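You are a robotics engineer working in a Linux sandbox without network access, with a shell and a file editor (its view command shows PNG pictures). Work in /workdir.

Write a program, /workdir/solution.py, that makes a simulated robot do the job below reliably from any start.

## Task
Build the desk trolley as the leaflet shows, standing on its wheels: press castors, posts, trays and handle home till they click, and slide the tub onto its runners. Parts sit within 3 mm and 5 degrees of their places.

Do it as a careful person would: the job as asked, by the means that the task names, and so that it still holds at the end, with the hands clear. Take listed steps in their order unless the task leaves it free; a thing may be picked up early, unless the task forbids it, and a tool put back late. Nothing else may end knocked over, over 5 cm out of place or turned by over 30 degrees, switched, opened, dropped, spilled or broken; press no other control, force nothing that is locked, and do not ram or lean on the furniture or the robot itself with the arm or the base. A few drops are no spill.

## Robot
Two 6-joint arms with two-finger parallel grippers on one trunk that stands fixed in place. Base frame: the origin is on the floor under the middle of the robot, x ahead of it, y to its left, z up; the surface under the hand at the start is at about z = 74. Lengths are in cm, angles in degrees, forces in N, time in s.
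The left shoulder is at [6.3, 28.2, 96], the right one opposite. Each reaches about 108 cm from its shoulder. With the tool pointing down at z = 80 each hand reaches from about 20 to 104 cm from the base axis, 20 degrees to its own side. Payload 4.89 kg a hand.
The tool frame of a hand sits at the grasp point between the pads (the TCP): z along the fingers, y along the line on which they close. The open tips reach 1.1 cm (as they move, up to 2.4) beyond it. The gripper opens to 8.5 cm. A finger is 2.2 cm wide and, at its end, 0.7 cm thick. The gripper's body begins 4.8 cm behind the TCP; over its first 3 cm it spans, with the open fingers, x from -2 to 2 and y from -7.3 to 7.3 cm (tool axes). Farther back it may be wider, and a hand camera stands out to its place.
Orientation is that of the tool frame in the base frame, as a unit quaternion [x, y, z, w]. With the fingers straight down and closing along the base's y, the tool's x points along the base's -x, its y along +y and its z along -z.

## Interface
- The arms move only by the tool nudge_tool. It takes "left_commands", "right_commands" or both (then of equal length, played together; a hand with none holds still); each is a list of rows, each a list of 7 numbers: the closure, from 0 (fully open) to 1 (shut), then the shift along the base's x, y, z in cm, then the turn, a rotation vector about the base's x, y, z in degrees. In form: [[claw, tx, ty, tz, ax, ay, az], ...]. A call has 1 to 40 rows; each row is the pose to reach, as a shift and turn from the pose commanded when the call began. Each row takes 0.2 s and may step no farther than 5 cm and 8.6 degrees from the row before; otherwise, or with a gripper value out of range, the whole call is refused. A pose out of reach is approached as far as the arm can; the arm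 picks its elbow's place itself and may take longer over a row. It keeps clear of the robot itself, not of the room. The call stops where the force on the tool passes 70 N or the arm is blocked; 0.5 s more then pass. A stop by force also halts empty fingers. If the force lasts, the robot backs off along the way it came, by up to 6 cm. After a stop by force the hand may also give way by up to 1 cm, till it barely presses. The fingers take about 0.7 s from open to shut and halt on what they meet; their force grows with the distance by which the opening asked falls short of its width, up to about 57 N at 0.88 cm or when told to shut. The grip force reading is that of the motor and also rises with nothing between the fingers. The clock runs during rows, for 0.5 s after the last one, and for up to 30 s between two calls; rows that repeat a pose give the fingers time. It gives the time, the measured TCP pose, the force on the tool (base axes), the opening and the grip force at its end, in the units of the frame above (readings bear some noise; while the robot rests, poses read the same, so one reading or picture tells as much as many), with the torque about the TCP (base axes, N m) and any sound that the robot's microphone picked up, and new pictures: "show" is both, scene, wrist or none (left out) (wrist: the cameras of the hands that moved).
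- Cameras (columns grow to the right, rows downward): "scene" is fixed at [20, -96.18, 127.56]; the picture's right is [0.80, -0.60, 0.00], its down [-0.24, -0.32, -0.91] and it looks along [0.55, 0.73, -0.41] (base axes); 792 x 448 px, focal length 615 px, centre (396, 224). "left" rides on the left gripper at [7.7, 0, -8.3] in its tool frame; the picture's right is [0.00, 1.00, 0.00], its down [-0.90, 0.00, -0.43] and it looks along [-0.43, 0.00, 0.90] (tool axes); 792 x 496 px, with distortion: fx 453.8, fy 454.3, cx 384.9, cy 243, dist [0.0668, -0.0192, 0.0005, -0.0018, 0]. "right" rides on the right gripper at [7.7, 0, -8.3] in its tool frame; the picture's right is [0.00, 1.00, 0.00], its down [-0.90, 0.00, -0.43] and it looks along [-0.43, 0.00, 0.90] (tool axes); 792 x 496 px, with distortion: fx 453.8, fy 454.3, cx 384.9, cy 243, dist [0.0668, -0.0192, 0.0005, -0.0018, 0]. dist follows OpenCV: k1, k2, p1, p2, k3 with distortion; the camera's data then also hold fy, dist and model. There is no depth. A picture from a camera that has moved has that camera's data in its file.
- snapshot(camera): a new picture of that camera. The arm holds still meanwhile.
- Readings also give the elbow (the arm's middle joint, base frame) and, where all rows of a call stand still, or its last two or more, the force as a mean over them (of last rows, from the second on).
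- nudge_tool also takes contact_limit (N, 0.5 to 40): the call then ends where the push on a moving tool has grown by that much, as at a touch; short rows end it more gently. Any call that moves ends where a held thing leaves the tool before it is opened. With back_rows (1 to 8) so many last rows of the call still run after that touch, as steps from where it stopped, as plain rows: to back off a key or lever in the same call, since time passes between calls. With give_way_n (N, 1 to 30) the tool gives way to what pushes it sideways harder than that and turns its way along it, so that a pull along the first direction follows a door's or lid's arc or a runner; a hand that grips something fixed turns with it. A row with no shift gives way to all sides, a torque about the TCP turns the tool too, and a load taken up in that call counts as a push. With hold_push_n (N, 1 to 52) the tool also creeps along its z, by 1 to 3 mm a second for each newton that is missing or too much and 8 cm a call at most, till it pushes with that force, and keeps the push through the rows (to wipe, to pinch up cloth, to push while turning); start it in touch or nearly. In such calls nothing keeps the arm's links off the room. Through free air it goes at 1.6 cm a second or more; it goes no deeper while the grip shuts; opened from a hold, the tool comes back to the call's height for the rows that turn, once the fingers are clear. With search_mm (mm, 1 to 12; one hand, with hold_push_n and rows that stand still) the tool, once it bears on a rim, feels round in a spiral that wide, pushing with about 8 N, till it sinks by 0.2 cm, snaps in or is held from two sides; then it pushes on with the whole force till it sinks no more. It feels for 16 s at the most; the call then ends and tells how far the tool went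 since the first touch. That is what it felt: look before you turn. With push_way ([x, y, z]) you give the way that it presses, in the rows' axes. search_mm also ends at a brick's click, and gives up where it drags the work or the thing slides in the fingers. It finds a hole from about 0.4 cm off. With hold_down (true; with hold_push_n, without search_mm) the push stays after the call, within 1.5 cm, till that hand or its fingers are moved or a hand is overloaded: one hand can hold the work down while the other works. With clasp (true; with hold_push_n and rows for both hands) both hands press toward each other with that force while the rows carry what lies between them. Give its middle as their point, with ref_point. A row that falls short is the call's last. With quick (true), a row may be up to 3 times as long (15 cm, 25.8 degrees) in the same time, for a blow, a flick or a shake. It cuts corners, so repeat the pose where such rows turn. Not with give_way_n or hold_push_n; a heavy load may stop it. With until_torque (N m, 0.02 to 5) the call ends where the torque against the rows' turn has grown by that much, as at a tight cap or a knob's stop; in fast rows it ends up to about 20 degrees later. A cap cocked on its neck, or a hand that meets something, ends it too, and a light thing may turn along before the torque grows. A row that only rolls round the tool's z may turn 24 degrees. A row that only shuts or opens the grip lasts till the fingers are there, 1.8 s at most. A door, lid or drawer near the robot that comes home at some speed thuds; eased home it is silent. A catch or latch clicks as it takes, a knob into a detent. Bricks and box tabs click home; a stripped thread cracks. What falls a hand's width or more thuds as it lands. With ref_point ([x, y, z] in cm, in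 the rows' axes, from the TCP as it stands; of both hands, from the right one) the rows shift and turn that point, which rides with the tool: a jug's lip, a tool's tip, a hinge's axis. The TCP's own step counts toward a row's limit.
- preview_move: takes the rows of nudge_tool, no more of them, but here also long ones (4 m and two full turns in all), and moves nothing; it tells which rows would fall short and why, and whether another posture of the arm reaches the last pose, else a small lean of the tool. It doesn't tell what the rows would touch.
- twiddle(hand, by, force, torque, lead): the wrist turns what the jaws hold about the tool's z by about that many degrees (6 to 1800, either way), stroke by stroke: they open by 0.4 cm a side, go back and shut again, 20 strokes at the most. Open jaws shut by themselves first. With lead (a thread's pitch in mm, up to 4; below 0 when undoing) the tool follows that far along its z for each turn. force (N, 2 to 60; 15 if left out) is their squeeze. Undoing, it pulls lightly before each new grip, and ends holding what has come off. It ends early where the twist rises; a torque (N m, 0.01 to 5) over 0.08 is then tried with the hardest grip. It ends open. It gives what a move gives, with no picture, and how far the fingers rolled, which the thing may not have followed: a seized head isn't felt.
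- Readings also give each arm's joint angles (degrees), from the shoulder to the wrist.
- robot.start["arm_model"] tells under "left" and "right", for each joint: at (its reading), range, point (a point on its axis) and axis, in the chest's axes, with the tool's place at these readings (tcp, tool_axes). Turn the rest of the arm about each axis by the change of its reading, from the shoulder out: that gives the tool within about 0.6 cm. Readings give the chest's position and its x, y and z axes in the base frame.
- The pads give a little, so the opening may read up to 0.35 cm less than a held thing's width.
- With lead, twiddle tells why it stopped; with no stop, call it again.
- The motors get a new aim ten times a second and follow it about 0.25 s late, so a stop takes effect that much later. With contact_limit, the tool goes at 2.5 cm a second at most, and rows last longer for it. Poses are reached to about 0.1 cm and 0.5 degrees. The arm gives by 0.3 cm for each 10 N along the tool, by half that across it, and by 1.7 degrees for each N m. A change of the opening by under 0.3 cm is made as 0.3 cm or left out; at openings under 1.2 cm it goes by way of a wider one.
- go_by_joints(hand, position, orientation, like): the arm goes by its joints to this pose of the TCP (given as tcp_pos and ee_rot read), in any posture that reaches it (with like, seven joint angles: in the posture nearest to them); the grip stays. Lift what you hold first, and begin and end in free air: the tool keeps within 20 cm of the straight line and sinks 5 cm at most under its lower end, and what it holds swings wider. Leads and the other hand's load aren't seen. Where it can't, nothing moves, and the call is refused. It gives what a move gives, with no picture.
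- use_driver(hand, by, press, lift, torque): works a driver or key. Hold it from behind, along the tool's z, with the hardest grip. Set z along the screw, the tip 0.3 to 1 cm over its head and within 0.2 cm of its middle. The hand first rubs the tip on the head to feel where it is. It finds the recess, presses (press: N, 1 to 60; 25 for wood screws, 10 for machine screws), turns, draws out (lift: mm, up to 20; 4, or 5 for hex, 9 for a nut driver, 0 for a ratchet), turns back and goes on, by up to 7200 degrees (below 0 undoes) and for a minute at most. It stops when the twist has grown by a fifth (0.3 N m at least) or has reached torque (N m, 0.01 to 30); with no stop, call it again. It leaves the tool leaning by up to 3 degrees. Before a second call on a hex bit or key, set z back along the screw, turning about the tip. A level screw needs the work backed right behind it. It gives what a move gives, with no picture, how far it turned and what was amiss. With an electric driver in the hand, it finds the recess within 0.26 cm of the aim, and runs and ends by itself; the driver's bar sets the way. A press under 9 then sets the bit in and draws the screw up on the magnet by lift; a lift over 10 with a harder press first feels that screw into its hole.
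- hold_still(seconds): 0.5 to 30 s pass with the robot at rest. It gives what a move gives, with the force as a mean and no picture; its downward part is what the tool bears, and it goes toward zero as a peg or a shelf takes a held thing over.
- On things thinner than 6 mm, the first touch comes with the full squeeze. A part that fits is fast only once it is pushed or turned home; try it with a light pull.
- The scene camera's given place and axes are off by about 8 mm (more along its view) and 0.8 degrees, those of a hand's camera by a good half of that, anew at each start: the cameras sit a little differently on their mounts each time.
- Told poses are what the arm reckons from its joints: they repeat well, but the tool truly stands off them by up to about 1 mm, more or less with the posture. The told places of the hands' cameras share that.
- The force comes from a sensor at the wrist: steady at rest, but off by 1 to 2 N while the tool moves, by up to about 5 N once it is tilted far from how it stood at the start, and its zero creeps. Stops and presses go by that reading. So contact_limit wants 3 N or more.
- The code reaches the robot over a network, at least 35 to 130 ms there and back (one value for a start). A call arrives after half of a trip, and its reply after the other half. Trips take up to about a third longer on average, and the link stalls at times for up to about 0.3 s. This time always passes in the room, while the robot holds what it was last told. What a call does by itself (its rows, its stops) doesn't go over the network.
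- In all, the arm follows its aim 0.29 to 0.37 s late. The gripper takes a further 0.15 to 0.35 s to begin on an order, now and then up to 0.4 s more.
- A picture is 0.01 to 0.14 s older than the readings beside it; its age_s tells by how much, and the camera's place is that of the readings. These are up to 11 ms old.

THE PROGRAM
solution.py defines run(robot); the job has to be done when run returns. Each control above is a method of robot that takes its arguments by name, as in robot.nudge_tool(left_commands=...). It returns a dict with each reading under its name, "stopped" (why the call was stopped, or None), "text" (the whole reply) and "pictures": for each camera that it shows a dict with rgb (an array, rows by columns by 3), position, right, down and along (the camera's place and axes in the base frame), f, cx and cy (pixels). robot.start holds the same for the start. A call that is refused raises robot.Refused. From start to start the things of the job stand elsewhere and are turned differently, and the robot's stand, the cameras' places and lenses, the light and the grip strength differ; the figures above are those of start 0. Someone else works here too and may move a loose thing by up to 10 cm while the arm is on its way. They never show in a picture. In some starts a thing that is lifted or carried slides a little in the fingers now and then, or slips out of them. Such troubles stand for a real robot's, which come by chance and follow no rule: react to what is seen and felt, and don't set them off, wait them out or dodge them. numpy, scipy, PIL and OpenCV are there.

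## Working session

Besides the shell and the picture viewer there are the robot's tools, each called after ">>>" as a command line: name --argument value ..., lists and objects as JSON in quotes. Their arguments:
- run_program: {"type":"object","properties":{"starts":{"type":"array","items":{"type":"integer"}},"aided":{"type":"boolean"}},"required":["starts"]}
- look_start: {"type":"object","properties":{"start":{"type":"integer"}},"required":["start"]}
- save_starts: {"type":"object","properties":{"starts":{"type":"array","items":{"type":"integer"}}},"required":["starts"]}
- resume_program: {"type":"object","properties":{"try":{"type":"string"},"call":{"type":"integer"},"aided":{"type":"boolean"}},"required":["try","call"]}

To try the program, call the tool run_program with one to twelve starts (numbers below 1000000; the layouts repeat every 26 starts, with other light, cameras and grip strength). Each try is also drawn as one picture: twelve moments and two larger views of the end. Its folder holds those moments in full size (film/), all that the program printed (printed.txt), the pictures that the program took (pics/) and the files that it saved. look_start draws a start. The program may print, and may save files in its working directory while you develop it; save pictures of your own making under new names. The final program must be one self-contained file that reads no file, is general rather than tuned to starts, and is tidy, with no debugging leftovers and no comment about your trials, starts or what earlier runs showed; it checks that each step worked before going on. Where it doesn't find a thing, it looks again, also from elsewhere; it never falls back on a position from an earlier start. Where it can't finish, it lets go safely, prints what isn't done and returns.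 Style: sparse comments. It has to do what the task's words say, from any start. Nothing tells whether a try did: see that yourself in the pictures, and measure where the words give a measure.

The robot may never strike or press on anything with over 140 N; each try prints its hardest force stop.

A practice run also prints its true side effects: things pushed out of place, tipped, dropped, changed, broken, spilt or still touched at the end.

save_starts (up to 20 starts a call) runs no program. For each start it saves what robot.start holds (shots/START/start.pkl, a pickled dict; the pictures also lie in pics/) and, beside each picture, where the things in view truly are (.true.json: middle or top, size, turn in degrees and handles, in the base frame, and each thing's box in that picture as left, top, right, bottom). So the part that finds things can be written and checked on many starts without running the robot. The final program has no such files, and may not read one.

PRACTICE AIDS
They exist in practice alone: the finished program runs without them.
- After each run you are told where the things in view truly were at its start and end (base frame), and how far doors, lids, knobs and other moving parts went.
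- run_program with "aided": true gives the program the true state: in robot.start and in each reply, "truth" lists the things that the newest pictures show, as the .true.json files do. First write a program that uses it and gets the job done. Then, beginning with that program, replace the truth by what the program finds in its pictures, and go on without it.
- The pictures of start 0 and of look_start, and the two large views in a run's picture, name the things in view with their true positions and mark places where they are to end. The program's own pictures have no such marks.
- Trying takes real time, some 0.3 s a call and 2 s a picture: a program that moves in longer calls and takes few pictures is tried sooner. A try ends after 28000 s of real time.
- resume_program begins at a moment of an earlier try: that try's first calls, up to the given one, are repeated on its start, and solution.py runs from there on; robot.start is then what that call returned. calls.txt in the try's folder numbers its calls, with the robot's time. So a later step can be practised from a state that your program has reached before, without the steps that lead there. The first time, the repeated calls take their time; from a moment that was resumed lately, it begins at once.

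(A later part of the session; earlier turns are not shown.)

```bash
cd /workdir; cat src/f* src/i*
```

```text
# ---------------------------------------------------------------- moving

OPEN = 8.5
TRUNK = 22.8, 30
KNUCKLES = np.array([(0, 5.7, -8.5, 1.2), (0, -5.7, -8.5, 1.2), (0, 0, -12.8, 4.0), (0, 0, -9, 4.0), (8, 0, -9.8, -2.2)])
FOREARM_END = 7.9
LINK_RADII = np.array([8.9, 5.7, 6.7, 5.7, 5.4])
LINK, ALONG = portions(np.array([5, 1, 7, 3, 3]))
ALONG = ALONG + 0.5 / np.bincount(LINK)[LINK, None]
LINK_BALLS = np.eye(6)[LINK] * (1 - ALONG) + np.eye(6)[LINK + 1] * ALONG


def backed(T, by):
    return shifted(T, -by * T[:3, 2])


def off_trunk(corners):
    return np.maximum(corners[:, -1, 0] - TRUNK[0], np.abs(corners[:, -1, 1]) - TRUNK[1])


def carried(points, poses):
    return points[:, :3] @ poses[:, :3, :3].transpose(0, 2, 1) + poses[:, None, :3, 3]


def off_itself(poses, corners):
    """How far the wrist keeps from the trunk, and the hand from its own forearm."""
    fold = np.linalg.norm(carried(KNUCKLES, poses) - corners[:, None, 3], axis=2) - KNUCKLES[:, 3] - FOREARM_END
    return np.minimum(fold.min(1), off_trunk(corners))


def nearest(P, r, things, care):
    """For each set of balls, its least distance from the things, up to care."""
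    lo, hi = (P - r[:, None]).min(1), (P + r[:, None]).max(1)
    least = np.full(len(P), float(care))
    for thing in things:
        corners = thing.corners()
        near = ((lo < corners.max(0) + care) & (hi > corners.min(0) - care)).all(1)
        if near.any():
            least[near] = np.minimum(least[near], (thing.distance(P[near], r + care) - r).min(1))
    return least


def room_for(thing, poses, things, care=3.0):
    others = [other for other in things if other is not thing]
    return nearest(carried(thing.balls, np.asarray(poses)), thing.balls[:, 3], others, care)


class Arm:
    def __init__(self, name):
        self.name, self.side = name, 1 if name == "left" else -1
        self.camera = Camera()
        self.claw, self.aim, self.short = 0.0, None, False
        self.grasp = self.load = self.hold = self.lay = None
        self.held_width = self.swing = 0.0

    def read(self, reply):
        get = lambda key: reply[self.name + "_" + key]
        self.T = pose(Rotation.from_quat(get("ee_rot")).as_matrix(), get("tcp_pos"))
        self.force, self.width = np.array(get("ft_force")), float(get("grip_width"))
        if self.load:
            self.load.T = self.T @ self.hold

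    @property
    def gap(self):
        return round(max(self.width, 0.0), 1)

    @property
    def shoulder(self):
        return SHOULDER * (1, -self.side, 1)

    @property
    def rest(self):
        return pose(leaning(-10 * self.side, 10), (46, 46 * self.side, 104))

    def bearing(self, point):
        return heading(point - self.shoulder)

    def reaches(self, poses):
        return leeway(joints(self.side, poses)) >= 0

    def strain(self, poses):
        """A cost that grows toward the arm's limits, and is infinite at them."""
        q = joints(self.side, poses)
        spare = np.minimum(leeway(q), 6 * off_itself(np.asarray(poses), skeleton(self.side, q)[1]))
        return np.where(spare > 2, np.maximum(1 - spare / 15, 0) ** 2, np.inf)

    def things(self, T=None, width=None):
        """The hand and the links as things in the other arm's way."""
        T = self.T if T is None else T
        points = skeleton(self.side, joints(self.side, [T]))[1][0]
        links = Shape()
        for a, b, r in zip(points, points[1:], LINK_RADII):
            links.rod(a - 0.85 * r * unit(b - a), b + 0.85 * r * unit(b - a), r)
        return [Thing("hand", hand_shape(self.gap if width is None else width), T), Thing("links", links, np.eye(4))]


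class Mover:
    """The two arms among the things on the table."""

    def __init__(self, robot):
        self.robot = robot
        self.left, self.right = self.arms = [Arm(name) for name in HANDS]
        self.things = []
        self.snapped = False
        self.random = np.random.default_rng(1)
        self.read(robot.start)
        for arm in self.arms:
            arm.aim = arm.T

    def other(self, arm):
        return self.right if arm is self.left else self.left

    def read(self, reply):
        for arm in self.arms:
            arm.read(reply)
        self.snapped |= any(line.startswith("heard") and ("snap" in line or "click" in line)
                            for line in reply["text"].split("\n"))
        for arm in self.arms:
            if arm.load and arm.width < 0.6 * arm.held_width:
                name, arm.load = arm.load.name, None
                raise Trouble(f"the {name} slipped out of the fingers")

    def pause(self, seconds=0.5):
        self.read(self.robot.hold_still(seconds=seconds))

    def look(self, arm):
        picture = self.robot.snapshot(camera=arm.name)["pictures"][arm.name]
        screens = [(hand_shape(arm.gap, False), arm.T)] + [thing.body for thing in self.other(arm).things()]
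        return View(picture, arm.camera, screens)

    def follow(self, arm, poses, **options):
        """Runs through the poses; gives the reason if it was stopped."""
        poses = list(poses)
        while poses:
            rows = []
            for T in poses[:40]:
                row = np.concatenate([[arm.claw], T[:3, 3] - arm.aim[:3, 3], turn_vector(T[:3, :3] @ arm.aim[:3, :3].T)])
                if rows and (np.linalg.norm(row[4:] - rows[-1][4:]) > 8.4 or np.linalg.norm(row[4:]) > 150):
                    break
                rows.append(row)
            try:
                reply = self.robot.nudge_tool(**{arm.name + "_commands": np.array(rows).tolist()}, **options)
            except self.robot.Refused as refusal:
                raise Trouble(f"a move was refused: {refusal}")
            aim, poses = poses[len(rows) - 1], poses[len(rows):]
            arm.read(reply)
            arm.short = "out of reach" in reply["text"] and max(apart(arm.T, aim)) > 0.8
            stopped = reply["stopped"] or arm.short and "out of reach"
            arm.aim = arm.T if stopped else aim
            self.read(reply)
            if stopped:
                return stopped

    def slide(self, arm, T, step=3.0, touch=None):
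        """Straight to T. With touch, only till the push has grown by so much; tells whether it got there."""
        options = {"contact_limit": touch} if touch else {}
        for _ in range(3):
            stopped = self.follow(arm, [*course(arm.side, arm.aim, T, step), T], **options)
            if not stopped or "left the tool" not in stopped:
                break
        return not stopped

    def shift(self, arm, by, step=3.0, touch=None):
        return self.slide(arm, shifted(arm.aim, by), step, touch)

    def settle(self, arm, goal, touch=None):
        """In free air: to goal as the joints read it. Tells whether the hand is there."""
        for _ in range(3):
            far, bent = apart(arm.T, goal)
            arm.aim = arm.T
            if far < 0.04 and bent < 0.2:
                return True
            if not self.slide(arm, goal, 1.5, touch if far > 0.3 else None):
                return False
        far, bent = apart(arm.T, goal)
        return far < 0.2 and bent < 1.0

    def relax(self, arm):
        """Takes the push off without moving."""
        self.slide(arm, arm.T)

    def spread(self, arm, width):
        claw = float(np.clip(1 - width / OPEN, 0, 1))
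        if claw != arm.claw:
            arm.claw = claw
            for _ in range(4):
                before = arm.width
                if "force" in (self.follow(arm, [arm.aim] * 3) or ""):
                    raise Trouble("the fingers met something")
                if abs(arm.width - before) < 0.05 or abs(arm.width - width) < 0.15:
                    break

    def around(self, arm, skip=()):
        """The things in an arm's way; skip may name the other arm too."""
        other = self.other(arm)
        return [thing for thing in self.things if thing not in skip] + ([] if other in skip else other.things())

    def clearance(self, arm, poses, things=None, width=None, care=3.0, anyway=False):
        """How near the arm comes to the things, for each pose; -99 where it can't be had. With no width: as it is now."""
        poses, things = np.asarray(poses), self.around(arm) if things is None else things
        q = joints(arm.side, poses)
        corners = skeleton(arm.side, q)[1]
        good = (leeway(q) >= 0) & (off_itself(poses, corners) > 0) | anyway
        result = np.full(len(poses), -99.0)
        balls = filling(hand_shape(arm.gap if width is None else width), 0.3)
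        if arm.load and width is None:
            balls = np.vstack([balls, np.column_stack([apply(arm.hold, arm.load.balls[:, :3]), arm.load.balls[:, 3]])])
        if good.any():
            P = np.concatenate([carried(balls, poses[good]), LINK_BALLS @ corners[good]], 1)
            r = np.concatenate([balls[:, 3], LINK_RADII[LINK]])
            result[good] = nearest(P, r, [thing for thing in things if thing is not arm.load], care)
        return result

    def drawn_in(self, arm, T):
        """The pose moved toward the shoulder till it is in reach."""
        toward = unit((arm.shoulder - T[:3, 3]) * (1, 1, 0))
        poses = [shifted(T, toward * d) for d in range(0, 40, 2)]
        return poses[int(np.argmax(arm.reaches(poses)))]

    def routes(self, arm, A, B):
        """Plain and low ways first, unless the robot has just cut one short."""
        raised = lambda T, z: self.drawn_in(arm, shifted(T, (z - T[2, 3]) * Z))
        if not arm.short:
            yield [B]
            for high in max(A[2, 3], B[2, 3]) + np.array([0, 4, 8, 13, 19, 26, 34]):
                up, over = raised(A, high), raised(B, high)
                for low in np.arange(A[2, 3], min(high - 2, A[2, 3] + 13), 4) if arm.load else ():
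                    yield [raised(A, low), over, B]
                yield [up, over, B]
                if arm.load and apart(A, B)[1] > 45:
                    yield [up, pose(B[:3, :3], up[:3, 3]), over, B]
        middle = course(arm.side, A, B, 4.0)
        back = [shifted(backed(T, 5), 5 * Z) for T in (A, B)]
        aside = lambda T, far: shifted(T, far * self.random.uniform((-1, -0.4, -0.2), (0.4, 1, 1)) * (1, arm.side, 1))
        for k in range(60):
            via = aside(middle[self.random.integers(len(middle))], 28)
            yield [back[0], via, back[1], B] if k % 2 else [via, B]
        for k in range(120):
            yield [aside(A, 25), *[aside(arm.rest, 12)] * (k % 2), aside(B, 20), B]

    def route(self, arm, goal, things):
        """Stops on a way to goal that keeps well off the things, and the poses along it."""
        start = arm.aim
        trunk_room = lambda poses: off_trunk(skeleton(arm.side, joints(arm.side, poses))[1]) / 2
        ends = self.clearance(arm, [start, goal], things, anyway=np.array([True, False]))
        trunk_ends = trunk_room([start, goal])
        cramped = self.clearance(arm, [start], [])[0] < 0
        best = -np.inf, None, None
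        for stops in self.routes(arm, start, goal) if ends[1] >= 0 else ():
            stops = [b for a, b in zip([start] + stops, stops) if max(apart(a, b)) > 0.01 or b is goal]
            path = np.concatenate([course(arm.side, a, b, 2.0) for a, b in zip([start] + stops, stops)])
            q = joints(arm.side, [start, *path])
            if np.abs(np.diff(q, axis=0)).max() > 25 or leeway(q).min() < min(leeway(q)[0], 0) - 0.5:
                continue
            if arm.load and path[:, 0, 3].min() < min(start[0, 3], goal[0, 3], self.table.edge + 8) - 1:
                continue
            near = [np.linalg.norm(path[:, :3, 3] - T[:3, 3], axis=1) for T in (start, goal)]
            wanted = lambda ends: np.minimum(2.0, np.minimum(*(np.clip(c, -1, 2) - 0.25 + 0.12 * d for c, d in zip(ends, near))))
            room = self.clearance(arm, path, things, anyway=np.arange(len(path)) < 3 * cramped)
            spare = np.minimum(room - wanted(ends), trunk_room(path) - wanted(trunk_ends)).min()
            if spare > best[0] and room.min() > np.clip(ends[0] - 0.1, -3, 0.3):
                best = spare, stops, path
            if best[0] >= 0:
                break
        return best[1:]

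    def make_way(self, arm, poses):
        """Parks the other arm if it is idle and near any of the poses."""
        other = self.other(arm)
        if not other.grasp and self.clearance(arm, poses, other.things(), care=4, anyway=True).min() < 3:
            self.park(other)

    def travel(self, arm, goal, first=True):
        """To goal through free air; with first, an idle other arm has to make way."""
        other = self.other(arm)
        if first and not other.grasp:
            path = self.route(arm, goal, self.around(arm, [other]))[1]
            if path is not None:
                self.make_way(arm, path)
        for _ in range(6):
            stops = self.route(arm, goal, self.around(arm))[0]
            if stops and all(self.slide(arm, T, 3.0 if arm.load else 4.5) for T in stops):
                break
            if stops and not arm.short:
                raise Trouble("the arm met something on its way")
            if first and not other.grasp:
                self.park(other)
        else:
            raise Trouble("there is no free way for the arm")
        if apart(arm.T, goal)[0] > 0.2 or apart(arm.T, goal)[1] > 0.7:
            self.pause()
        arm.aim = arm.T

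    def park(self, arm):
        for up in (0, 8, 16):
            T = shifted(arm.rest, up * Z)
            if self.clearance(arm, [T])[0] > 2:
                return self.travel(arm, T, False) if apart(arm.T, T)[0] > 1 else None
# ---------------------------------------------------------------- taking hold

class Grasp:
    """A tool pose in a part's axes. A castor held by its wheel swings, so it has other such poses later."""

    def __init__(self, T, width, opening, cost=0.0, later=None):
        self.T, self.width, self.opening, self.cost = T, width, opening, cost
        self.swings, self.later = bool(later), later or [(0.0, T)]
        self.back = 6.0

    def run_up(self, T):
        return [backed(T, share * self.back) for share in (0, 0.25, 0.5, 1)]


def jaws(point, closing, lean, depth, way=-Z):
    """The tool pose that has the point between its pads, depth beyond the TCP."""
    R = frame(way, closing) @ turn(Y, -lean)
    return pose(R, point - depth * R[:, 2])


def fan(point, closing, leans, depths, width, opening, cost=0.0, way=-Z, fussy=1 / 60):
    """Grasps that share a closing line; the first lean and depth are the best."""
    return [Grasp(jaws(point, side * closing, lean, depth, way), width, opening,
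                  cost + fussy * abs(lean - leans[0]) + 0.4 * abs(depth - depths[0]))
            for side in (1, -1) for lean in leans for depth in depths]


def castor_grasps():
    grasps = []
    for side, depth, opening in itertools.product((Y, -Y), (1.3, 1.8, 2.3), (4.2, 3.4)):
        later = [(abs(lean - 25) / 80, jaws(AXLE, side, lean, depth)) for lean in (25, 10, 40, -10, -25)]
< truncated lines 330-359 >
... [((k * (WALL_X - WALL / 2), y, 1.4), X, 1.0) for k in (1, -1) for y in (-1.5, 0, 1.5)]
    return [grasp for spot in long + short for grasp in wall_grasps(*spot)]


def bar_grasps(rolls, leans, places, depths):
    return [grasp for roll in rolls for y in places
            for grasp in fan(BAR + y * Y, turn(Y, roll) @ X, leans, depths, 1.58, 3.4, abs(y) / 8, turn(Y, roll) @ -Z, 1 / 120)]


def leg_grasps():
    """By one leg of the handle, which leaves its bar to the other hand."""
    return [grasp for side in (np.eye(3), MIRROR) for spot, width in ((LEG[0] - 0.6 * Z, 2.02), ((LEG[1] + LEG[2]) / 2, 1.6))
            for grasp in fan(spot @ side, Y, range(0, 360, 15), (1.0, 1.4, 1.7, 2.1), width, 3.4, 2 - width, fussy=0)]


def base_grasps():
    """Over the floor and the rim of a long side, from beside it."""
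    grasps = [grasp for k in (1, -1) for x in (0, 2, -2)
              for grasp in fan(np.array([x, k * (WALL_Y - 1.5), RIM / 2]), Z, (0, 6, -6, 12, -12, 24, -24), (1.2, 1.7),
                               2.55, 4.6, abs(x) / 5, -k * Y)]
    for grasp in grasps:
        grasp.back = 3.6
    return grasps


def touches(point, width, way=-Z):
    """The fingertips a little above a point, ready to press it."""
    return [Grasp(jaws(point - (0.7 + 1.1 * abs(np.sin(np.radians(lean)))) * way, turn(Z, spin) @ Y, lean, fingertip(width), way),
                  width, width, abs(lean) / 25) for spin in range(0, 360, 15) for lean in (0, 8, 16, 25)]


def rubs(post, way):
    """The fingertips a little above a lying post, ready to slide or roll it that way."""
    along, side = post.T[:3, 2], np.cross(Z, way)
    leans = (0, 15, -15, 30, -30, 45, -45) if abs(way @ along) > 0.5 else (0,)
    return [Grasp(inv(post.T) @ jaws(post.middle + by * along + 0.2 * way + (1.7 + 1.1 * abs(np.sin(np.radians(lean)))) * Z,
                                     k * side, lean, fingertip(0.6)), 0.6, 0.6, abs(lean) / 30 + abs(by) / 4)
            for k in (1, -1) for lean in leans for by in (0, 1.5, -1.5, 3, -2.5)]


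def nudges(way):
    """Tool poses with the open fingertips at the tub's wall, to push it that way."""
    for lean, side in itertools.product(np.radians((40, 50, 30)), (-X, X)):
        cos, sin = np.cos(lean), np.sin(lean)
        yield jaws(1.4 * Z - TUB_WALL * way - 1.1 * (cos * way + sin * Z), side * way[1], 0, fingertip(4.5), sin * way - cos * Z)


POST_GRASPS = post_grasps()
GRASPS = {"castor": castor_grasps(), "post": POST_GRASPS + cross_grasps(), "shelf": tray_grasps(), "top": tray_grasps(),
          "handle": leg_grasps(), "base": base_grasps(),
          "tub": [grasp for k in (1, -1) for x in (0, 2, -2) for grasp in wall_grasps((x, k * 5.9, 2.4), Y, abs(x) / 6)]}


def slant(poses):
    """A cost for tools that don't point down."""
    return (np.degrees(np.arccos(np.clip(-poses[:, 2, 2], -1, 1))) / 60) ** 2


Plan = collections.namedtuple("Plan", "cost arm grasp hold goal", defaults=[None] * 4)


class Handler(Looker):
    """Takes things up and puts them down. With whim, it doesn't stick to the easiest grasp."""

    whim = 0.0

    def choose(self, thing, grasps, goals=None, arms=None, extra=(), skip=(), held=False):
        """The easiest free grasp with which the thing can be set into one of the goals, given as (cost, pose)."""
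        known = {}

        def tightness(arm, grasp, T, placing):
            key = arm, grasp.opening, placing, (T.round(3) + 0.0).tobytes()
            if key not in known:
                things = self.around(arm, [self.other(arm), thing, *skip]) + list(extra)
                poses = grasp.run_up(T)
                room = self.clearance(arm, poses[:1], things, grasp.opening, 1.0)[0]
                if room > 0:
                    room = self.clearance(arm, poses + [shifted(T, up * Z) for up in (1.5, 4)], things, grasp.opening, 1.0).min()
                if room > 0 and not placing:
                    room = min(room, self.clearance(arm, poses, [thing], grasp.opening, 1.0).min())
                known[key] = np.inf if room < 0.17 else 2 * max(0.6 - room, 0)
            return known[key]

        picks = thing.T @ np.array([grasp.T for grasp in grasps])
        options = []
        for arm in arms or self.arms:
            first = np.array([grasp.cost for grasp in grasps]) + (0 if held else arm.strain(picks) + slant(picks))
            whim = self.whim * self.random.random(len(grasps))
            options += [(cost + whim[k], arm, k) for k, cost in enumerate(first) if cost < 5]
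        best = Plan(np.inf)
        for cost, arm, k in sorted(options, key=lambda option: option[0]):
            if cost >= best.cost:
                break
            grasp, ends = grasps[k], [(0.0, grasps[k].T, None)]
            if goals:
                ends = [(a + b, hold, j) for a, hold in grasp.later for j, (b, _) in enumerate(goals)]
                tools = np.array([goals[j][1] @ hold for _, hold, j in ends])
                more = np.array([end[0] for end in ends]) + arm.strain(tools) + slant(tools)
                ends = [(more[n], *ends[n][1:]) for n in np.argsort(more) if cost + more[n] < best.cost]
            if ends and not held:
                cost += tightness(arm, grasp, picks[k], False)
            for more, hold, j in ends:
                if cost + more >= best.cost:
                    break
                total = cost + more + (tightness(arm, grasp, goals[j][1] @ hold, True) if goals else 0)
                if total < best.cost:
                    best = Plan(total, arm, grasp, hold, j)
        return best if best.arm else None

    def approach(self, arm, thing, grasp, spread):
        """Brings the open fingers round the thing, after a last look at it."""
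        self.spread(arm, grasp.opening)
        self.make_way(arm, [backed(thing.T @ grasp.T, by) for by in (-3, 0, 3)])
        self.travel(arm, backed(thing.T @ grasp.T, grasp.back))
        if not confirm([self.look(arm)], thing, spread, bodies(self.things, thing)):
            raise Trouble(f"the {thing.name} is not where it was")
        other = self.other(arm)
        if other.load is thing:
            other.hold = inv(other.T) @ thing.T
        T = thing.T @ grasp.T
        if self.clearance(arm, grasp.run_up(T), width=grasp.opening, care=1).min() < 0:
            raise Trouble(f"there is no room for the fingers at the {thing.name}")
        if self.settle(arm, backed(T, min(4, grasp.back))):
            self.slide(arm, T, 0.8, 6)
        if apart(arm.T, T)[0] > 0.3:
            self.slide(arm, backed(T, grasp.back))
            raise Trouble(f"the fingers didn't get to the {thing.name}")

    def seize(self, arm, thing, grasp, spread):
        self.approach(arm, thing, grasp, spread)
        self.close(arm, thing, grasp)

    def close(self, arm, thing, grasp):
        arm.grasp = grasp
        self.spread(arm, 0)
        if abs(arm.width - grasp.width) > 0.2 + 0.06 * grasp.width:
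            self.let_go(arm)
            raise Trouble(f"the fingers missed the {thing.name}")

    def take(self, arm, thing, grasp):
        spread = [0.3, 0.3, 0.1, 1, 1, 3] if thing.name == "castor" or self.other(arm).load else [0.4, 0.4, 0.08, 0.3, 0.3, 2]
        self.seize(arm, thing, grasp, spread)
        arm.load, arm.hold, arm.held_width = thing, inv(arm.T) @ thing.T, arm.width
        arm.lay = thing.T[:3, :3]

    def pick(self, arm, thing, grasp):
        self.take(arm, thing, grasp)
        self.shift(arm, 4 * Z, 1.5)

    def let_go(self, arm):
        grasp, arm.grasp, arm.load = arm.grasp, None, None
        self.spread(arm, grasp.opening)
        ways = [backed(arm.aim, 6), shifted(arm.aim, 6 * Z), shifted(backed(arm.aim, 4), 4 * Z)]
        rooms = [self.clearance(arm, course(arm.side, arm.aim, T, 1.0), width=arm.gap).min() for T in ways]
        self.slide(arm, ways[int(np.argmax(np.array(rooms) + (0.2, 0, 0)))], 2.0)

    def set_down(self, arm, T):
        """Lowers the load to that pose, or till it touches, and lets go."""
        goal = T @ inv(arm.hold)
        self.travel(arm, shifted(goal, 3.5 * Z))
        self.slide(arm, shifted(goal, -0.3 * Z), 0.35, 5)
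        self.relax(arm)
        arm.load.T, arm.load = T, None
        self.spread(arm, arm.width + 0.4)
        self.let_go(arm)

    def elbow_room(self, things):
        """For each cell of the plan: how far it is from the things and from the table's edges."""
        free = (open_table(self.table, self.leaflet) & (PLAN[..., 0] > self.table.edge + 2)).astype(np.uint8)
        free = cv2.dilate(free, np.ones((1, 11), np.uint8))
        for thing in things:
            cv2.fillConvexPoly(free, cv2.convexHull(cells(thing.corners())[:, ::-1].copy()), 0)
        return CELL * cv2.distanceTransform(free, cv2.DIST_L2, 5)

    def spots_for(self, arm, avoid):
        """Poses for the load on free spots of the table, the easiest first. A post lies or stands, the rest lies as before."""
        thing, lays = arm.load, [(0.0, arm.lay)]
        if thing.name == "post":
            lays = [(0.0, frame(X, Y) @ frame(Z, np.cross(Z, arm.hold[2, :3])).T), (1.5, np.eye(3))]
        room = self.elbow_room([other for other in self.things[2:] if other is not thing] + list(avoid))
        spots, balls = PLAN[::4, ::4][room[::4, ::4] > 2], filling(thing.shape, 0.8)
        poses, costs = [], []
        for (first, lay), yaw in itertools.product(lays, range(-165, 181, 15)):
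            R = turn(Z, yaw) @ lay
            T = np.tile(resting(thing.shape, pose(R, -R @ np.mean(thing.bounds, 0))), (len(spots), 1, 1))
            under = apply(T[0], balls[:, :3])[:, :2] + spots[:, None]
            gap = (room[tuple(np.moveaxis(cells(under), 2, 0))] - balls[:, 3]).min(1)
            T[:, :2, 3] += spots
            tools = T @ inv(arm.hold)
            cost = first + arm.strain(tools) + slant(tools) + np.linalg.norm(spots - thing.middle[:2], axis=1) / 40
            cost += np.array([apart(tools[0], arm.T)[1]]) / 300 + np.maximum(4.5 - gap, 0) ** 2 / 5
            poses += list(T[gap > 0.8])
            costs += list(cost[gap > 0.8])
        return distinct((poses[k] for k in np.argsort(costs)[:np.isfinite(costs).sum()]), 60, 6, 20)

    def put_aside(self, arm, avoid=(), serves=None):
        """Lays the load on a free spot of the table; if it can, on one that serves."""
        thing, spots = arm.load, self.spots_for(arm, avoid)
        grasp = Grasp(inv(arm.hold), arm.grasp.width, arm.grasp.opening)
        for rise in (0.4, 1.6):
            free = [T for T in spots if self.choose(thing, [grasp], [(0.0, shifted(T, rise * Z))], [arm], held=True)]
            if free:
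                return self.set_down(arm, next(filter(serves or np.any, free), free[0]))
        raise Trouble(f"there is no free spot for the {thing.name}")

    def hand_over(self, giver, grasps, goals=None):
        """Passes the load to the other hand, in a grasp that serves one of the goals."""
        taker, thing = self.other(giver), giver.load
        giving, balls = Thing("hand", hand_shape(3.4), inv(giver.hold)), filling(hand_shape(3.4), 0.3)
        fits = lambda grasp: min((giving.distance(apply(T, balls[:, :3]), 3) - balls[:, 3]).min() for T in grasp.run_up(grasp.T))
        plans = [self.choose(thing, [grasp], goals, [taker], held=True) for grasp in grasps if grasp.cost < 0.4 and fits(grasp) > 1]
        places = np.tile(np.eye(4), (20000, 1, 1))
        places[:, :3, :3] = Rotation.random(len(places), self.random).as_matrix()
        places[:, :3, 3] = self.random.uniform((self.table.edge + 10, -45, 84), (self.table.edge + 22, 30, 112), (len(places), 3))
        gives = places @ inv(giver.hold)
        first = giver.strain(gives) + slant(gives) + (places[:, 2, 3] - TABLE) / 20
        rest, free = self.around(giver, [taker, thing]), first < 4
        for by in (0, 6):
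            free[free] = self.clearance(giver, gives[free] @ pose(None, -by * Z), rest) > 2.5
        places, gives, first = places[free], gives[free], first[free]
        options = []
        for plan in filter(None, plans):
            takes = places @ plan.grasp.T
            cost = first + plan.cost + taker.strain(takes) + slant(takes)
            options += [(cost[k], k, plan) for k in np.argsort(cost)[:150] if np.isfinite(cost[k])]
        for _, k, plan in sorted(options, key=lambda option: option[0])[:1500]:
            give, take = giver.grasp.run_up(gives[k]), plan.grasp.run_up(places[k] @ plan.grasp.T)
            if (self.clearance(taker, take, rest, 3.4).min() > 2.5
                    and self.clearance(taker, take, giver.things(give[0], 3.4), 3.4).min() > 0.8
                    and self.clearance(giver, give, taker.things(take[0], 3.4), 3.4).min() > 0.8):
                break
        else:
            raise Trouble(f"there is no room to pass the {thing.name} on")
        self.travel(giver, gives[k])
        self.measure(giver)
        self.take(taker, thing, plan.grasp)
        taker.lay = giver.lay
        self.let_go(giver)
        return plan

    def measure(self, arm, spots=(), helps=1):
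        """Finds afresh how the load sits in the hand and, with spots on it to watch, where the trolley stands."""
        helper, thing = self.other(arm), arm.load
        P = apply(thing.T, thing.core[::1 + len(thing.core) // 12])
        P = np.vstack([P, *itertools.islice(itertools.cycle(spots), len(P) // 2)])
        self.pause()
        views = [self.look(arm)]
        if helps == 1:
            views.append(self.watch(helper, P, thing, [views[0].eye]))
        for _ in range(helps if helps > 1 else 0):
            views.append(self.watch(helper, P, thing, [view.eye for view in views[1:]], (64, 75, 84)))
        swings = arm.grasp.swings
        if swings:
            thing.T = thing.T @ about_axle(arm.swing)
        pivot = AXLE if swings else apply(inv(arm.hold), 1.2 * Z)
        fit = thing.fit([0.3, 0.06, 0.3, 2.5, 8 if swings else 4, 1.5], axes=arm.T[:3, :3], pivot=pivot)
        found = lambda by: refit(views, fit.at(swung(thing.T, turn(arm.T[:3, 1], by), apply(thing.T, pivot))), bodies(self.things, thing))
        fits = [found(0)]
        if fits[0].score < 0.55:  # it may have swung far between the pads
            fits = [max(fits + [found(by) for by in (-60, -40, -20, 20, 40, 60)], key=SCORE)]
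            fit = fit.at(fits[0].T)
        if len(spots):
            self.trolley.T = self.levelled(self.trolley.T)
            others = bodies([other for other in self.things if other is not thing], self.trolley)
            fits = register(views, [fit, self.trolley.fit(STANDING)], others)
        if min(fit.score for fit in fits) < TRUSTED:
            raise Trouble(f"the {thing.name} or the trolley is not where it was")
        for body, fit in zip((thing, self.trolley), fits):
            body.T = fit.T
        if swings:
            arm.swing = np.degrees(np.arctan2(-thing.T[2, 0], thing.T[2, 2]))
            thing.T = thing.T @ about_axle(-arm.swing)
        arm.hold = inv(arm.T) @ thing.T
```

```bash
cd /workdir; cat src/h*; cat src/a* | head -30
```

```text
# ---------------------------------------------------------------- taking stock

KIT = {"castor": 4, "post": 8, "shelf": 1, "top": 1, "handle": 1, "tub": 1}
SHAPES = {"castor": castor_shape(), "post": post_shape(), "shelf": tray_shape("shelf"), "top": tray_shape("top"),
          "handle": handle_shape(), "tub": tub_shape()}
SWIVEL = Shape().rod(0 * Z, (WHEELS_HIGH - STUB - 0.1) * Z, 2.4, 0, (0, 0))
STANDING = [0.5, 0.5, 0.08, 0.1, 0.1, 2]


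def new_part(name, T=None):
    return Thing(name, SHAPES[name], T, (BLACK, GREY) if name == "castor" else (CREAM,))


def racked(thing):
    return thing.name == "post" and thing.T[2, 2] > 0.99 and abs(thing.T[2, 3] - TABLE - BLOCKS[0][2]) < 0.3


class Looker(Mover):
    """Keeps track of the loose parts, and of the trolley, whose axes are those of its base."""

    def __init__(self, robot):
        super().__init__(robot)
        self.trolley = Thing("base", tray_shape("base"))
        self.wanted = dict(KIT)
        self.table = self.leaflet = None
        self.holders, self.wheel_seats = [], []
        self.scatter, self.calibrated, self.rolled = 0.0, False, False

    def parts(self, *names):
        return [thing for thing in self.things if thing.name in (names or KIT)]

    @property
    def upright(self):
        return self.trolley.T[2, 2] > 0

    @property
    def deck(self):
        """The pose of the trolley's highest tray, in its axes."""
        return pose(None, TIER * (2 - self.wanted["shelf"] - self.wanted["top"]) * Z)

    def levelled(self, T):
        """The trolley's pose as it must be on the table: on its wheels, or on its rim."""
        level = flat(*T[:2, 3], TABLE + WHEELS_HIGH, heading(T[:3, 0]))
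        return level if T[2, 2] > 0 else shifted(level, (RIM - WHEELS_HIGH) * Z) @ UPSIDE_DOWN

    def sweep(self):
        """Pictures of the whole table from above; from a little elsewhere each further time."""
        views, scatter, self.scatter = [], self.scatter, 3.0
        for arm, ys in ((self.right, (-8, -32, -56)), (self.left, (-6, 14, 34))):
            self.park(self.other(arm))
            self.spread(arm, OPEN)
            for x, y, pitch in [(70, y, 4) for y in ys] + [(97, y, 24) for y in ys[::-1]]:
                point = (x, y, TABLE) + scatter * self.random.uniform(-1, 1, 3)
                poses = [self.drawn_in(arm, sighting(point, distance, 0.5 * arm.bearing(point), pitch))
                         for distance in (44, 49, 54)]
                free = self.clearance(arm, poses) > 1.5
                if free.any():
                    self.travel(arm, poses[int(free.argmax())])
                    views.append(self.look(arm))
        return views

    def circle(self, arm, point):
        """Pictures of one spot from many sides, with the hand rolled both ways."""
        views = []
        for distance, yaw, pitch, roll in ((30, 0, 15, 0), (29, 0, 20, 85), (27, 40, 42, 0), (23, 0, 40, 0),
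                                           (27, -40, 42, 0), (29, 0, 20, -85), (25, 0, 0, 0)):
            poses = [sighting(point, distance + back, arm.bearing(point) + yaw, pitch + more, roll)
                     for back in (0, 4, 8) for more in (0, 8, 16, 24)]
            free = self.clearance(arm, poses) > 1.5
            if free.any():
                self.travel(arm, poses[int(free.argmax())])
                views.append(self.look(arm))
        return views

    def calibrate(self):
        """Finds how the hand cameras sit on their mounts, from pictures of the trays."""
        room = Thing("room", Shape().box((45, -95, 60), (130, 70, 86), 0).box((90, -50, 60), (130, 35, 90), 0)
                     .box((96, -50, 60), (130, 35, 102), 0), np.eye(4))
        self.things, self.holders = [room], []
        for arm in self.arms:
            arm.camera = Camera()
        trays = [self.trolley, new_part("shelf"), new_part("top")]
        wide = self.sweep()
        found = find_trays(wide, trays, (), [0.6, 0.6, 0.8, 0.05, 0.05, 4], 1)
        if not found:
            raise Trouble("the three trays are not in view")
        for tray, fit in zip(trays, found):
            tray.T = resting(tray.shape, fit.T)
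        room.reshape(Shape().box((45, -95, 60), (130, 70, 85), 0))
        self.things = [room, find_table(wide)[1]]
        close = []
        for arm in (self.left, self.right):
            self.park(self.other(arm))
            close += self.circle(arm, self.trolley.middle)
        self.align_cameras(trays, wide, close)
        self.table, self.leaflet = find_table(wide)
        self.things = [self.table, self.leaflet, self.trolley]
        self.take_stock(wide + close)
        self.calibrated = True

    def align_cameras(self, trays, wide, close):
        mounts = [Mount(arm.camera) for arm in self.arms]
        fits = [tray.fit([1, 1, 0.02, 0.05, 0.05, 3]) for tray in trays]
        for fit, tray in zip(fits, trays):
            fit.views = wide + close if tray is self.trolley else best_views(wide, tray, 4)
        adjust(wide + close, fits, ((30, True), (22, True)) + COARSE + FINE[2:], mounts)
        for fit, tray in zip(fits, trays):
            tray.T = fit.T
        if fits[0].score < TRUSTED:
            raise Trouble("the cameras don't agree on the base")

    def find_trolley(self, views):
        trolley = self.trolley
        trolley.T = self.levelled(trolley.T)
        others = bodies(self.things, trolley)
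        if confirm(views, trolley, STANDING, others):
            return
        sides = [np.eye(4)] * (not self.wanted["castor"]) + [UPSIDE_DOWN] * (self.wanted["post"] == KIT["post"])
        fits = []
        for side in sides:
            height = self.levelled(side)[2, 3] - TABLE + (2.2 + self.deck[2, 3]) * (side[2, 2] > 0)
            for T in find_rectangles(views, (20.9, 13.9), height, (CREAM,), 3, self.parts("shelf", "top", "tub")):
                poses = [self.levelled(T @ flat(0, 0, 0, yaw) @ side) for yaw in (0, 180)]
                poses.sort(key=lambda T: apart(T, trolley.T)[1])
                fits.append(best_fit(views, trolley, poses[:2 - self.wanted["top"]], LYING, others))
        lying = [thing for thing in self.parts("shelf", "top", "tub") if thing.middle[2] < TABLE + 4]
        fits = [fit for fit in fits if fit.score > TRUSTED and room_for(trolley, [fit.T], lying)[0] > -0.9]
        if not fits:
            raise Trouble("the trolley is not in view")
        trolley.T = max(fits, key=lambda fit: fit.score - apart(fit.T, trolley.T)[0] / 100).T
        self.rolled |= self.upright

    def take_stock(self, views):
        """Checks the things that are known against the views, and seeks the parts that are missing."""
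        there = lambda thing: thing.name != "castor" and confirm(views, thing, LYING, bodies(self.things, thing))
        stood, riders = self.trolley.T, []
        for thing in self.holders + self.parts():
            if not there(thing):
                self.things.remove(thing)
                riders += [thing] * bool(room_for(thing, [thing.T], [self.trolley])[0] < 0)
        self.holders = [thing for thing in self.holders if thing in self.things]
        self.find_trolley(views)
        for thing in riders:
            thing.T = self.trolley.T @ inv(stood) @ thing.T
            if thing.name in KIT and there(thing):
                self.things.append(thing)
        missing = lambda name: self.wanted[name] - len(self.parts(name))
        known = lambda: self.things[1:]
        trays = [new_part(name) for name in ("shelf", "top") if missing(name)]
        for tray, fit in zip(trays, find_trays(views, trays, known()) if trays else ()):
            self.note(tray.name, fit)
        if missing("tub"):
            self.note("tub", find_tub(views, new_part("tub"), known()))
        for size in BLOCKS:
            if all(holder.size != size for holder in self.holders):
                found = find_block(views, size, known())
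                self.holders += found
                self.things += found
                if found and size == BLOCKS[0]:
                    self.things += find_racked_posts(views, found[0], known())[:max(missing("post"), 0)]
        free = open_table(self.table, self.leaflet)
        for name in ("handle", "post"):
            while missing(name) > 0 and self.note(name, find_slender(views, new_part(name), known(), free)):
                pass
        for tray in [new_part("shelf", self.trolley.T @ self.deck)] + self.parts("shelf", "top", "tub"):
            while missing("post") > 0 and self.note("post", find_inside(views, new_part("post"), tray, known())):
                pass
        for name in ("handle", "post"):
            if missing(name) > 0:
                self.seek(name, cream_spots(views, known(), free))
        if missing("castor") > 0:
            self.things += find_castors(views, known() + self.wheels(), free, missing("castor"))
        if missing("castor") > 0:
            self.seek("castor", dark_spots(views, known() + self.wheels(), free, 3))

    def seek(self, name, spots):
        """Looks from close by at spots that have the colour of a missing part."""
        for xy in spots:
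            if len(self.parts(name)) < self.wanted[name]:
                R, shape = turn(Y, 90), SHAPES[name]
                self.things.append(new_part(name, resting(shape, pose(R, (*xy, 0) - R @ shape.middle))))
                try:
                    self.inspect(self.things[-1])
                except Trouble:
                    self.things.pop()

    def wheels(self):
        return [Thing("wheel", SWIVEL, self.trolley.T @ seat, (BLACK, GREY)) for seat in self.wheel_seats]

    def note(self, name, fit):
        if fit and fit.score > TRUSTED:
            self.things.append(new_part(name, fit.T))
            return True

    def watch(self, arm, P, but=None, eyes=(), pitches=(38, 52, 64, 75), distances=(23, 29, 36)):
        """A picture with the points in sight, taken from another side than the eyes."""
        centre = P.mean(0)
        poses = np.array([sighting(centre, distance, arm.bearing(centre) + yaw, pitch)
                          for distance in distances for pitch in pitches for yaw in range(-105, 106, 15)])
        lenses = (poses @ LENS)[:, :3, 3]
        cost = arm.strain(poses) + np.linalg.norm(lenses - centre, axis=1) / 20
        cost += np.linalg.norm(poses[:, :3, 3] - arm.T[:3, 3], axis=1) / 80
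        for eye in eyes:
            cost += 1.5 * (unit(lenses - centre) @ unit(eye - centre)) ** 2
        other = self.other(arm)
        things = self.around(arm, [] if other.grasp else [other])
        screens = [(inv(thing.T), thing) for thing in things if thing is not but and thing is not self.table]
        queue = [(cost[k], False, k) for k in np.nonzero(np.isfinite(cost))[0]]
        heapq.heapify(queue)
        tries = 0
        while queue and tries < 6:
            value, judged, k = heapq.heappop(queue)
            if not judged:
                hidden = np.zeros(len(P), bool)
                for back, thing in screens:
                    eye, Q = apply(back, lenses[k]), apply(back, P)
                    if thing.crate.hides(eye, Q).any():
                        hidden |= thing.shape.hides(eye, Q)
                heapq.heappush(queue, (value + 3 * hidden.mean(), True, k))
            elif self.clearance(arm, poses[[k]], things, care=4)[0] > 3:
                tries += 1
                if self.route(arm, poses[k], things)[0]:
                    self.travel(arm, poses[k])
                    return self.look(arm)
        raise Trouble("there is no free place to look from")

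    def nearer(self, thing):
        return min(self.arms, key=lambda arm: math.dist(arm.shoulder, thing.middle))

    def inspect(self, thing):
        """Finds from close by how a small part lies."""
        if racked(thing) or thing.name not in ("castor", *SEARCHES):
            return
        arm, views = self.nearer(thing), []
        for pitches in ((10, 25, 40), (45, 58), (45, 58)):
            views.append(self.watch(arm, apply(thing.T, thing.core), thing, [view.eye for view in views], pitches,
                                    (19, 24, 31) if thing.name == "castor" else (23, 29, 36)))
        rest = [other for other in self.things[1:] if other is not thing]
        if thing.name == "castor":
            return self.inspect_castors(views, thing)
        if not confirm(views, thing, LOOSE, bodies(rest)):
            thing.T = fit_loose(views, thing, thing.middle[:2], rest).T
            if not confirm(views, thing, LOOSE, bodies(rest), FINE):
                raise Trouble(f"the {thing.name} is not where it was")
        if thing.name == "post" and thing.T[2, 2] < 0.99:
            thing.T = pose(frame(thing.T[:3, 2], np.cross(Z, thing.T[:3, 2])), thing.T[:3, 3])

    def inspect_castors(self, views, first):
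        """Finds a castor afresh, and with it those that lie close by."""
        off = lambda castor, spot=first.middle: math.dist(castor.middle, spot)
        near = sorted((castor for castor in self.parts("castor") if off(castor) < 6), key=off)
        known = [thing for thing in self.things[1:] if thing not in near] + self.wheels()
        free = open_table(self.table, self.leaflet) & (np.linalg.norm(PLAN - first.middle[:2], axis=2) < 7)
        found = find_castors(views, known, free, len(near))
        if not found:
            raise Trouble("the castor is not where it was")
        unseen = sorted(near, key=lambda old: min(off(new, old.middle) for new in found))[len(found):]
        for old, new in zip([castor for castor in near if castor not in unseen], sorted(found, key=off)):
            old.T = new.T
        if first in unseen:
            raise Trouble("the castor is not where it was")

    def locate_trolley(self, arm):
        corners = apply(self.levelled(self.trolley.T), CORNERS)
        self.find_trolley([self.watch(arm, corners, self.trolley, pitches=(15, 28, 40), distances=(29, 34, 40))])

"""Builds the desk trolley: castors, posts, shelf, posts, top, handle, tub."""
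import collections
import contextlib
import copy
import functools
import heapq
import itertools
import math

import cv2
import numpy as np
from scipy.ndimage import gaussian_filter, maximum_filter1d
from scipy.spatial.transform import Rotation

HANDS = ("left", "right")
X, Y, Z = np.eye(3)
DOWN = np.diag([-1.0, 1.0, -1.0])
MIRROR = np.diag([1.0, -1.0, 1.0])
TABLE = 74.0


class Trouble(Exception):
    """A step could not be done."""


# ---------------------------------------------------------------- geometry

def unit(v):
    v = np.asarray(v, float)
    return v / np.maximum(np.linalg.norm(v, axis=-1, keepdims=True), 1e-12)
```

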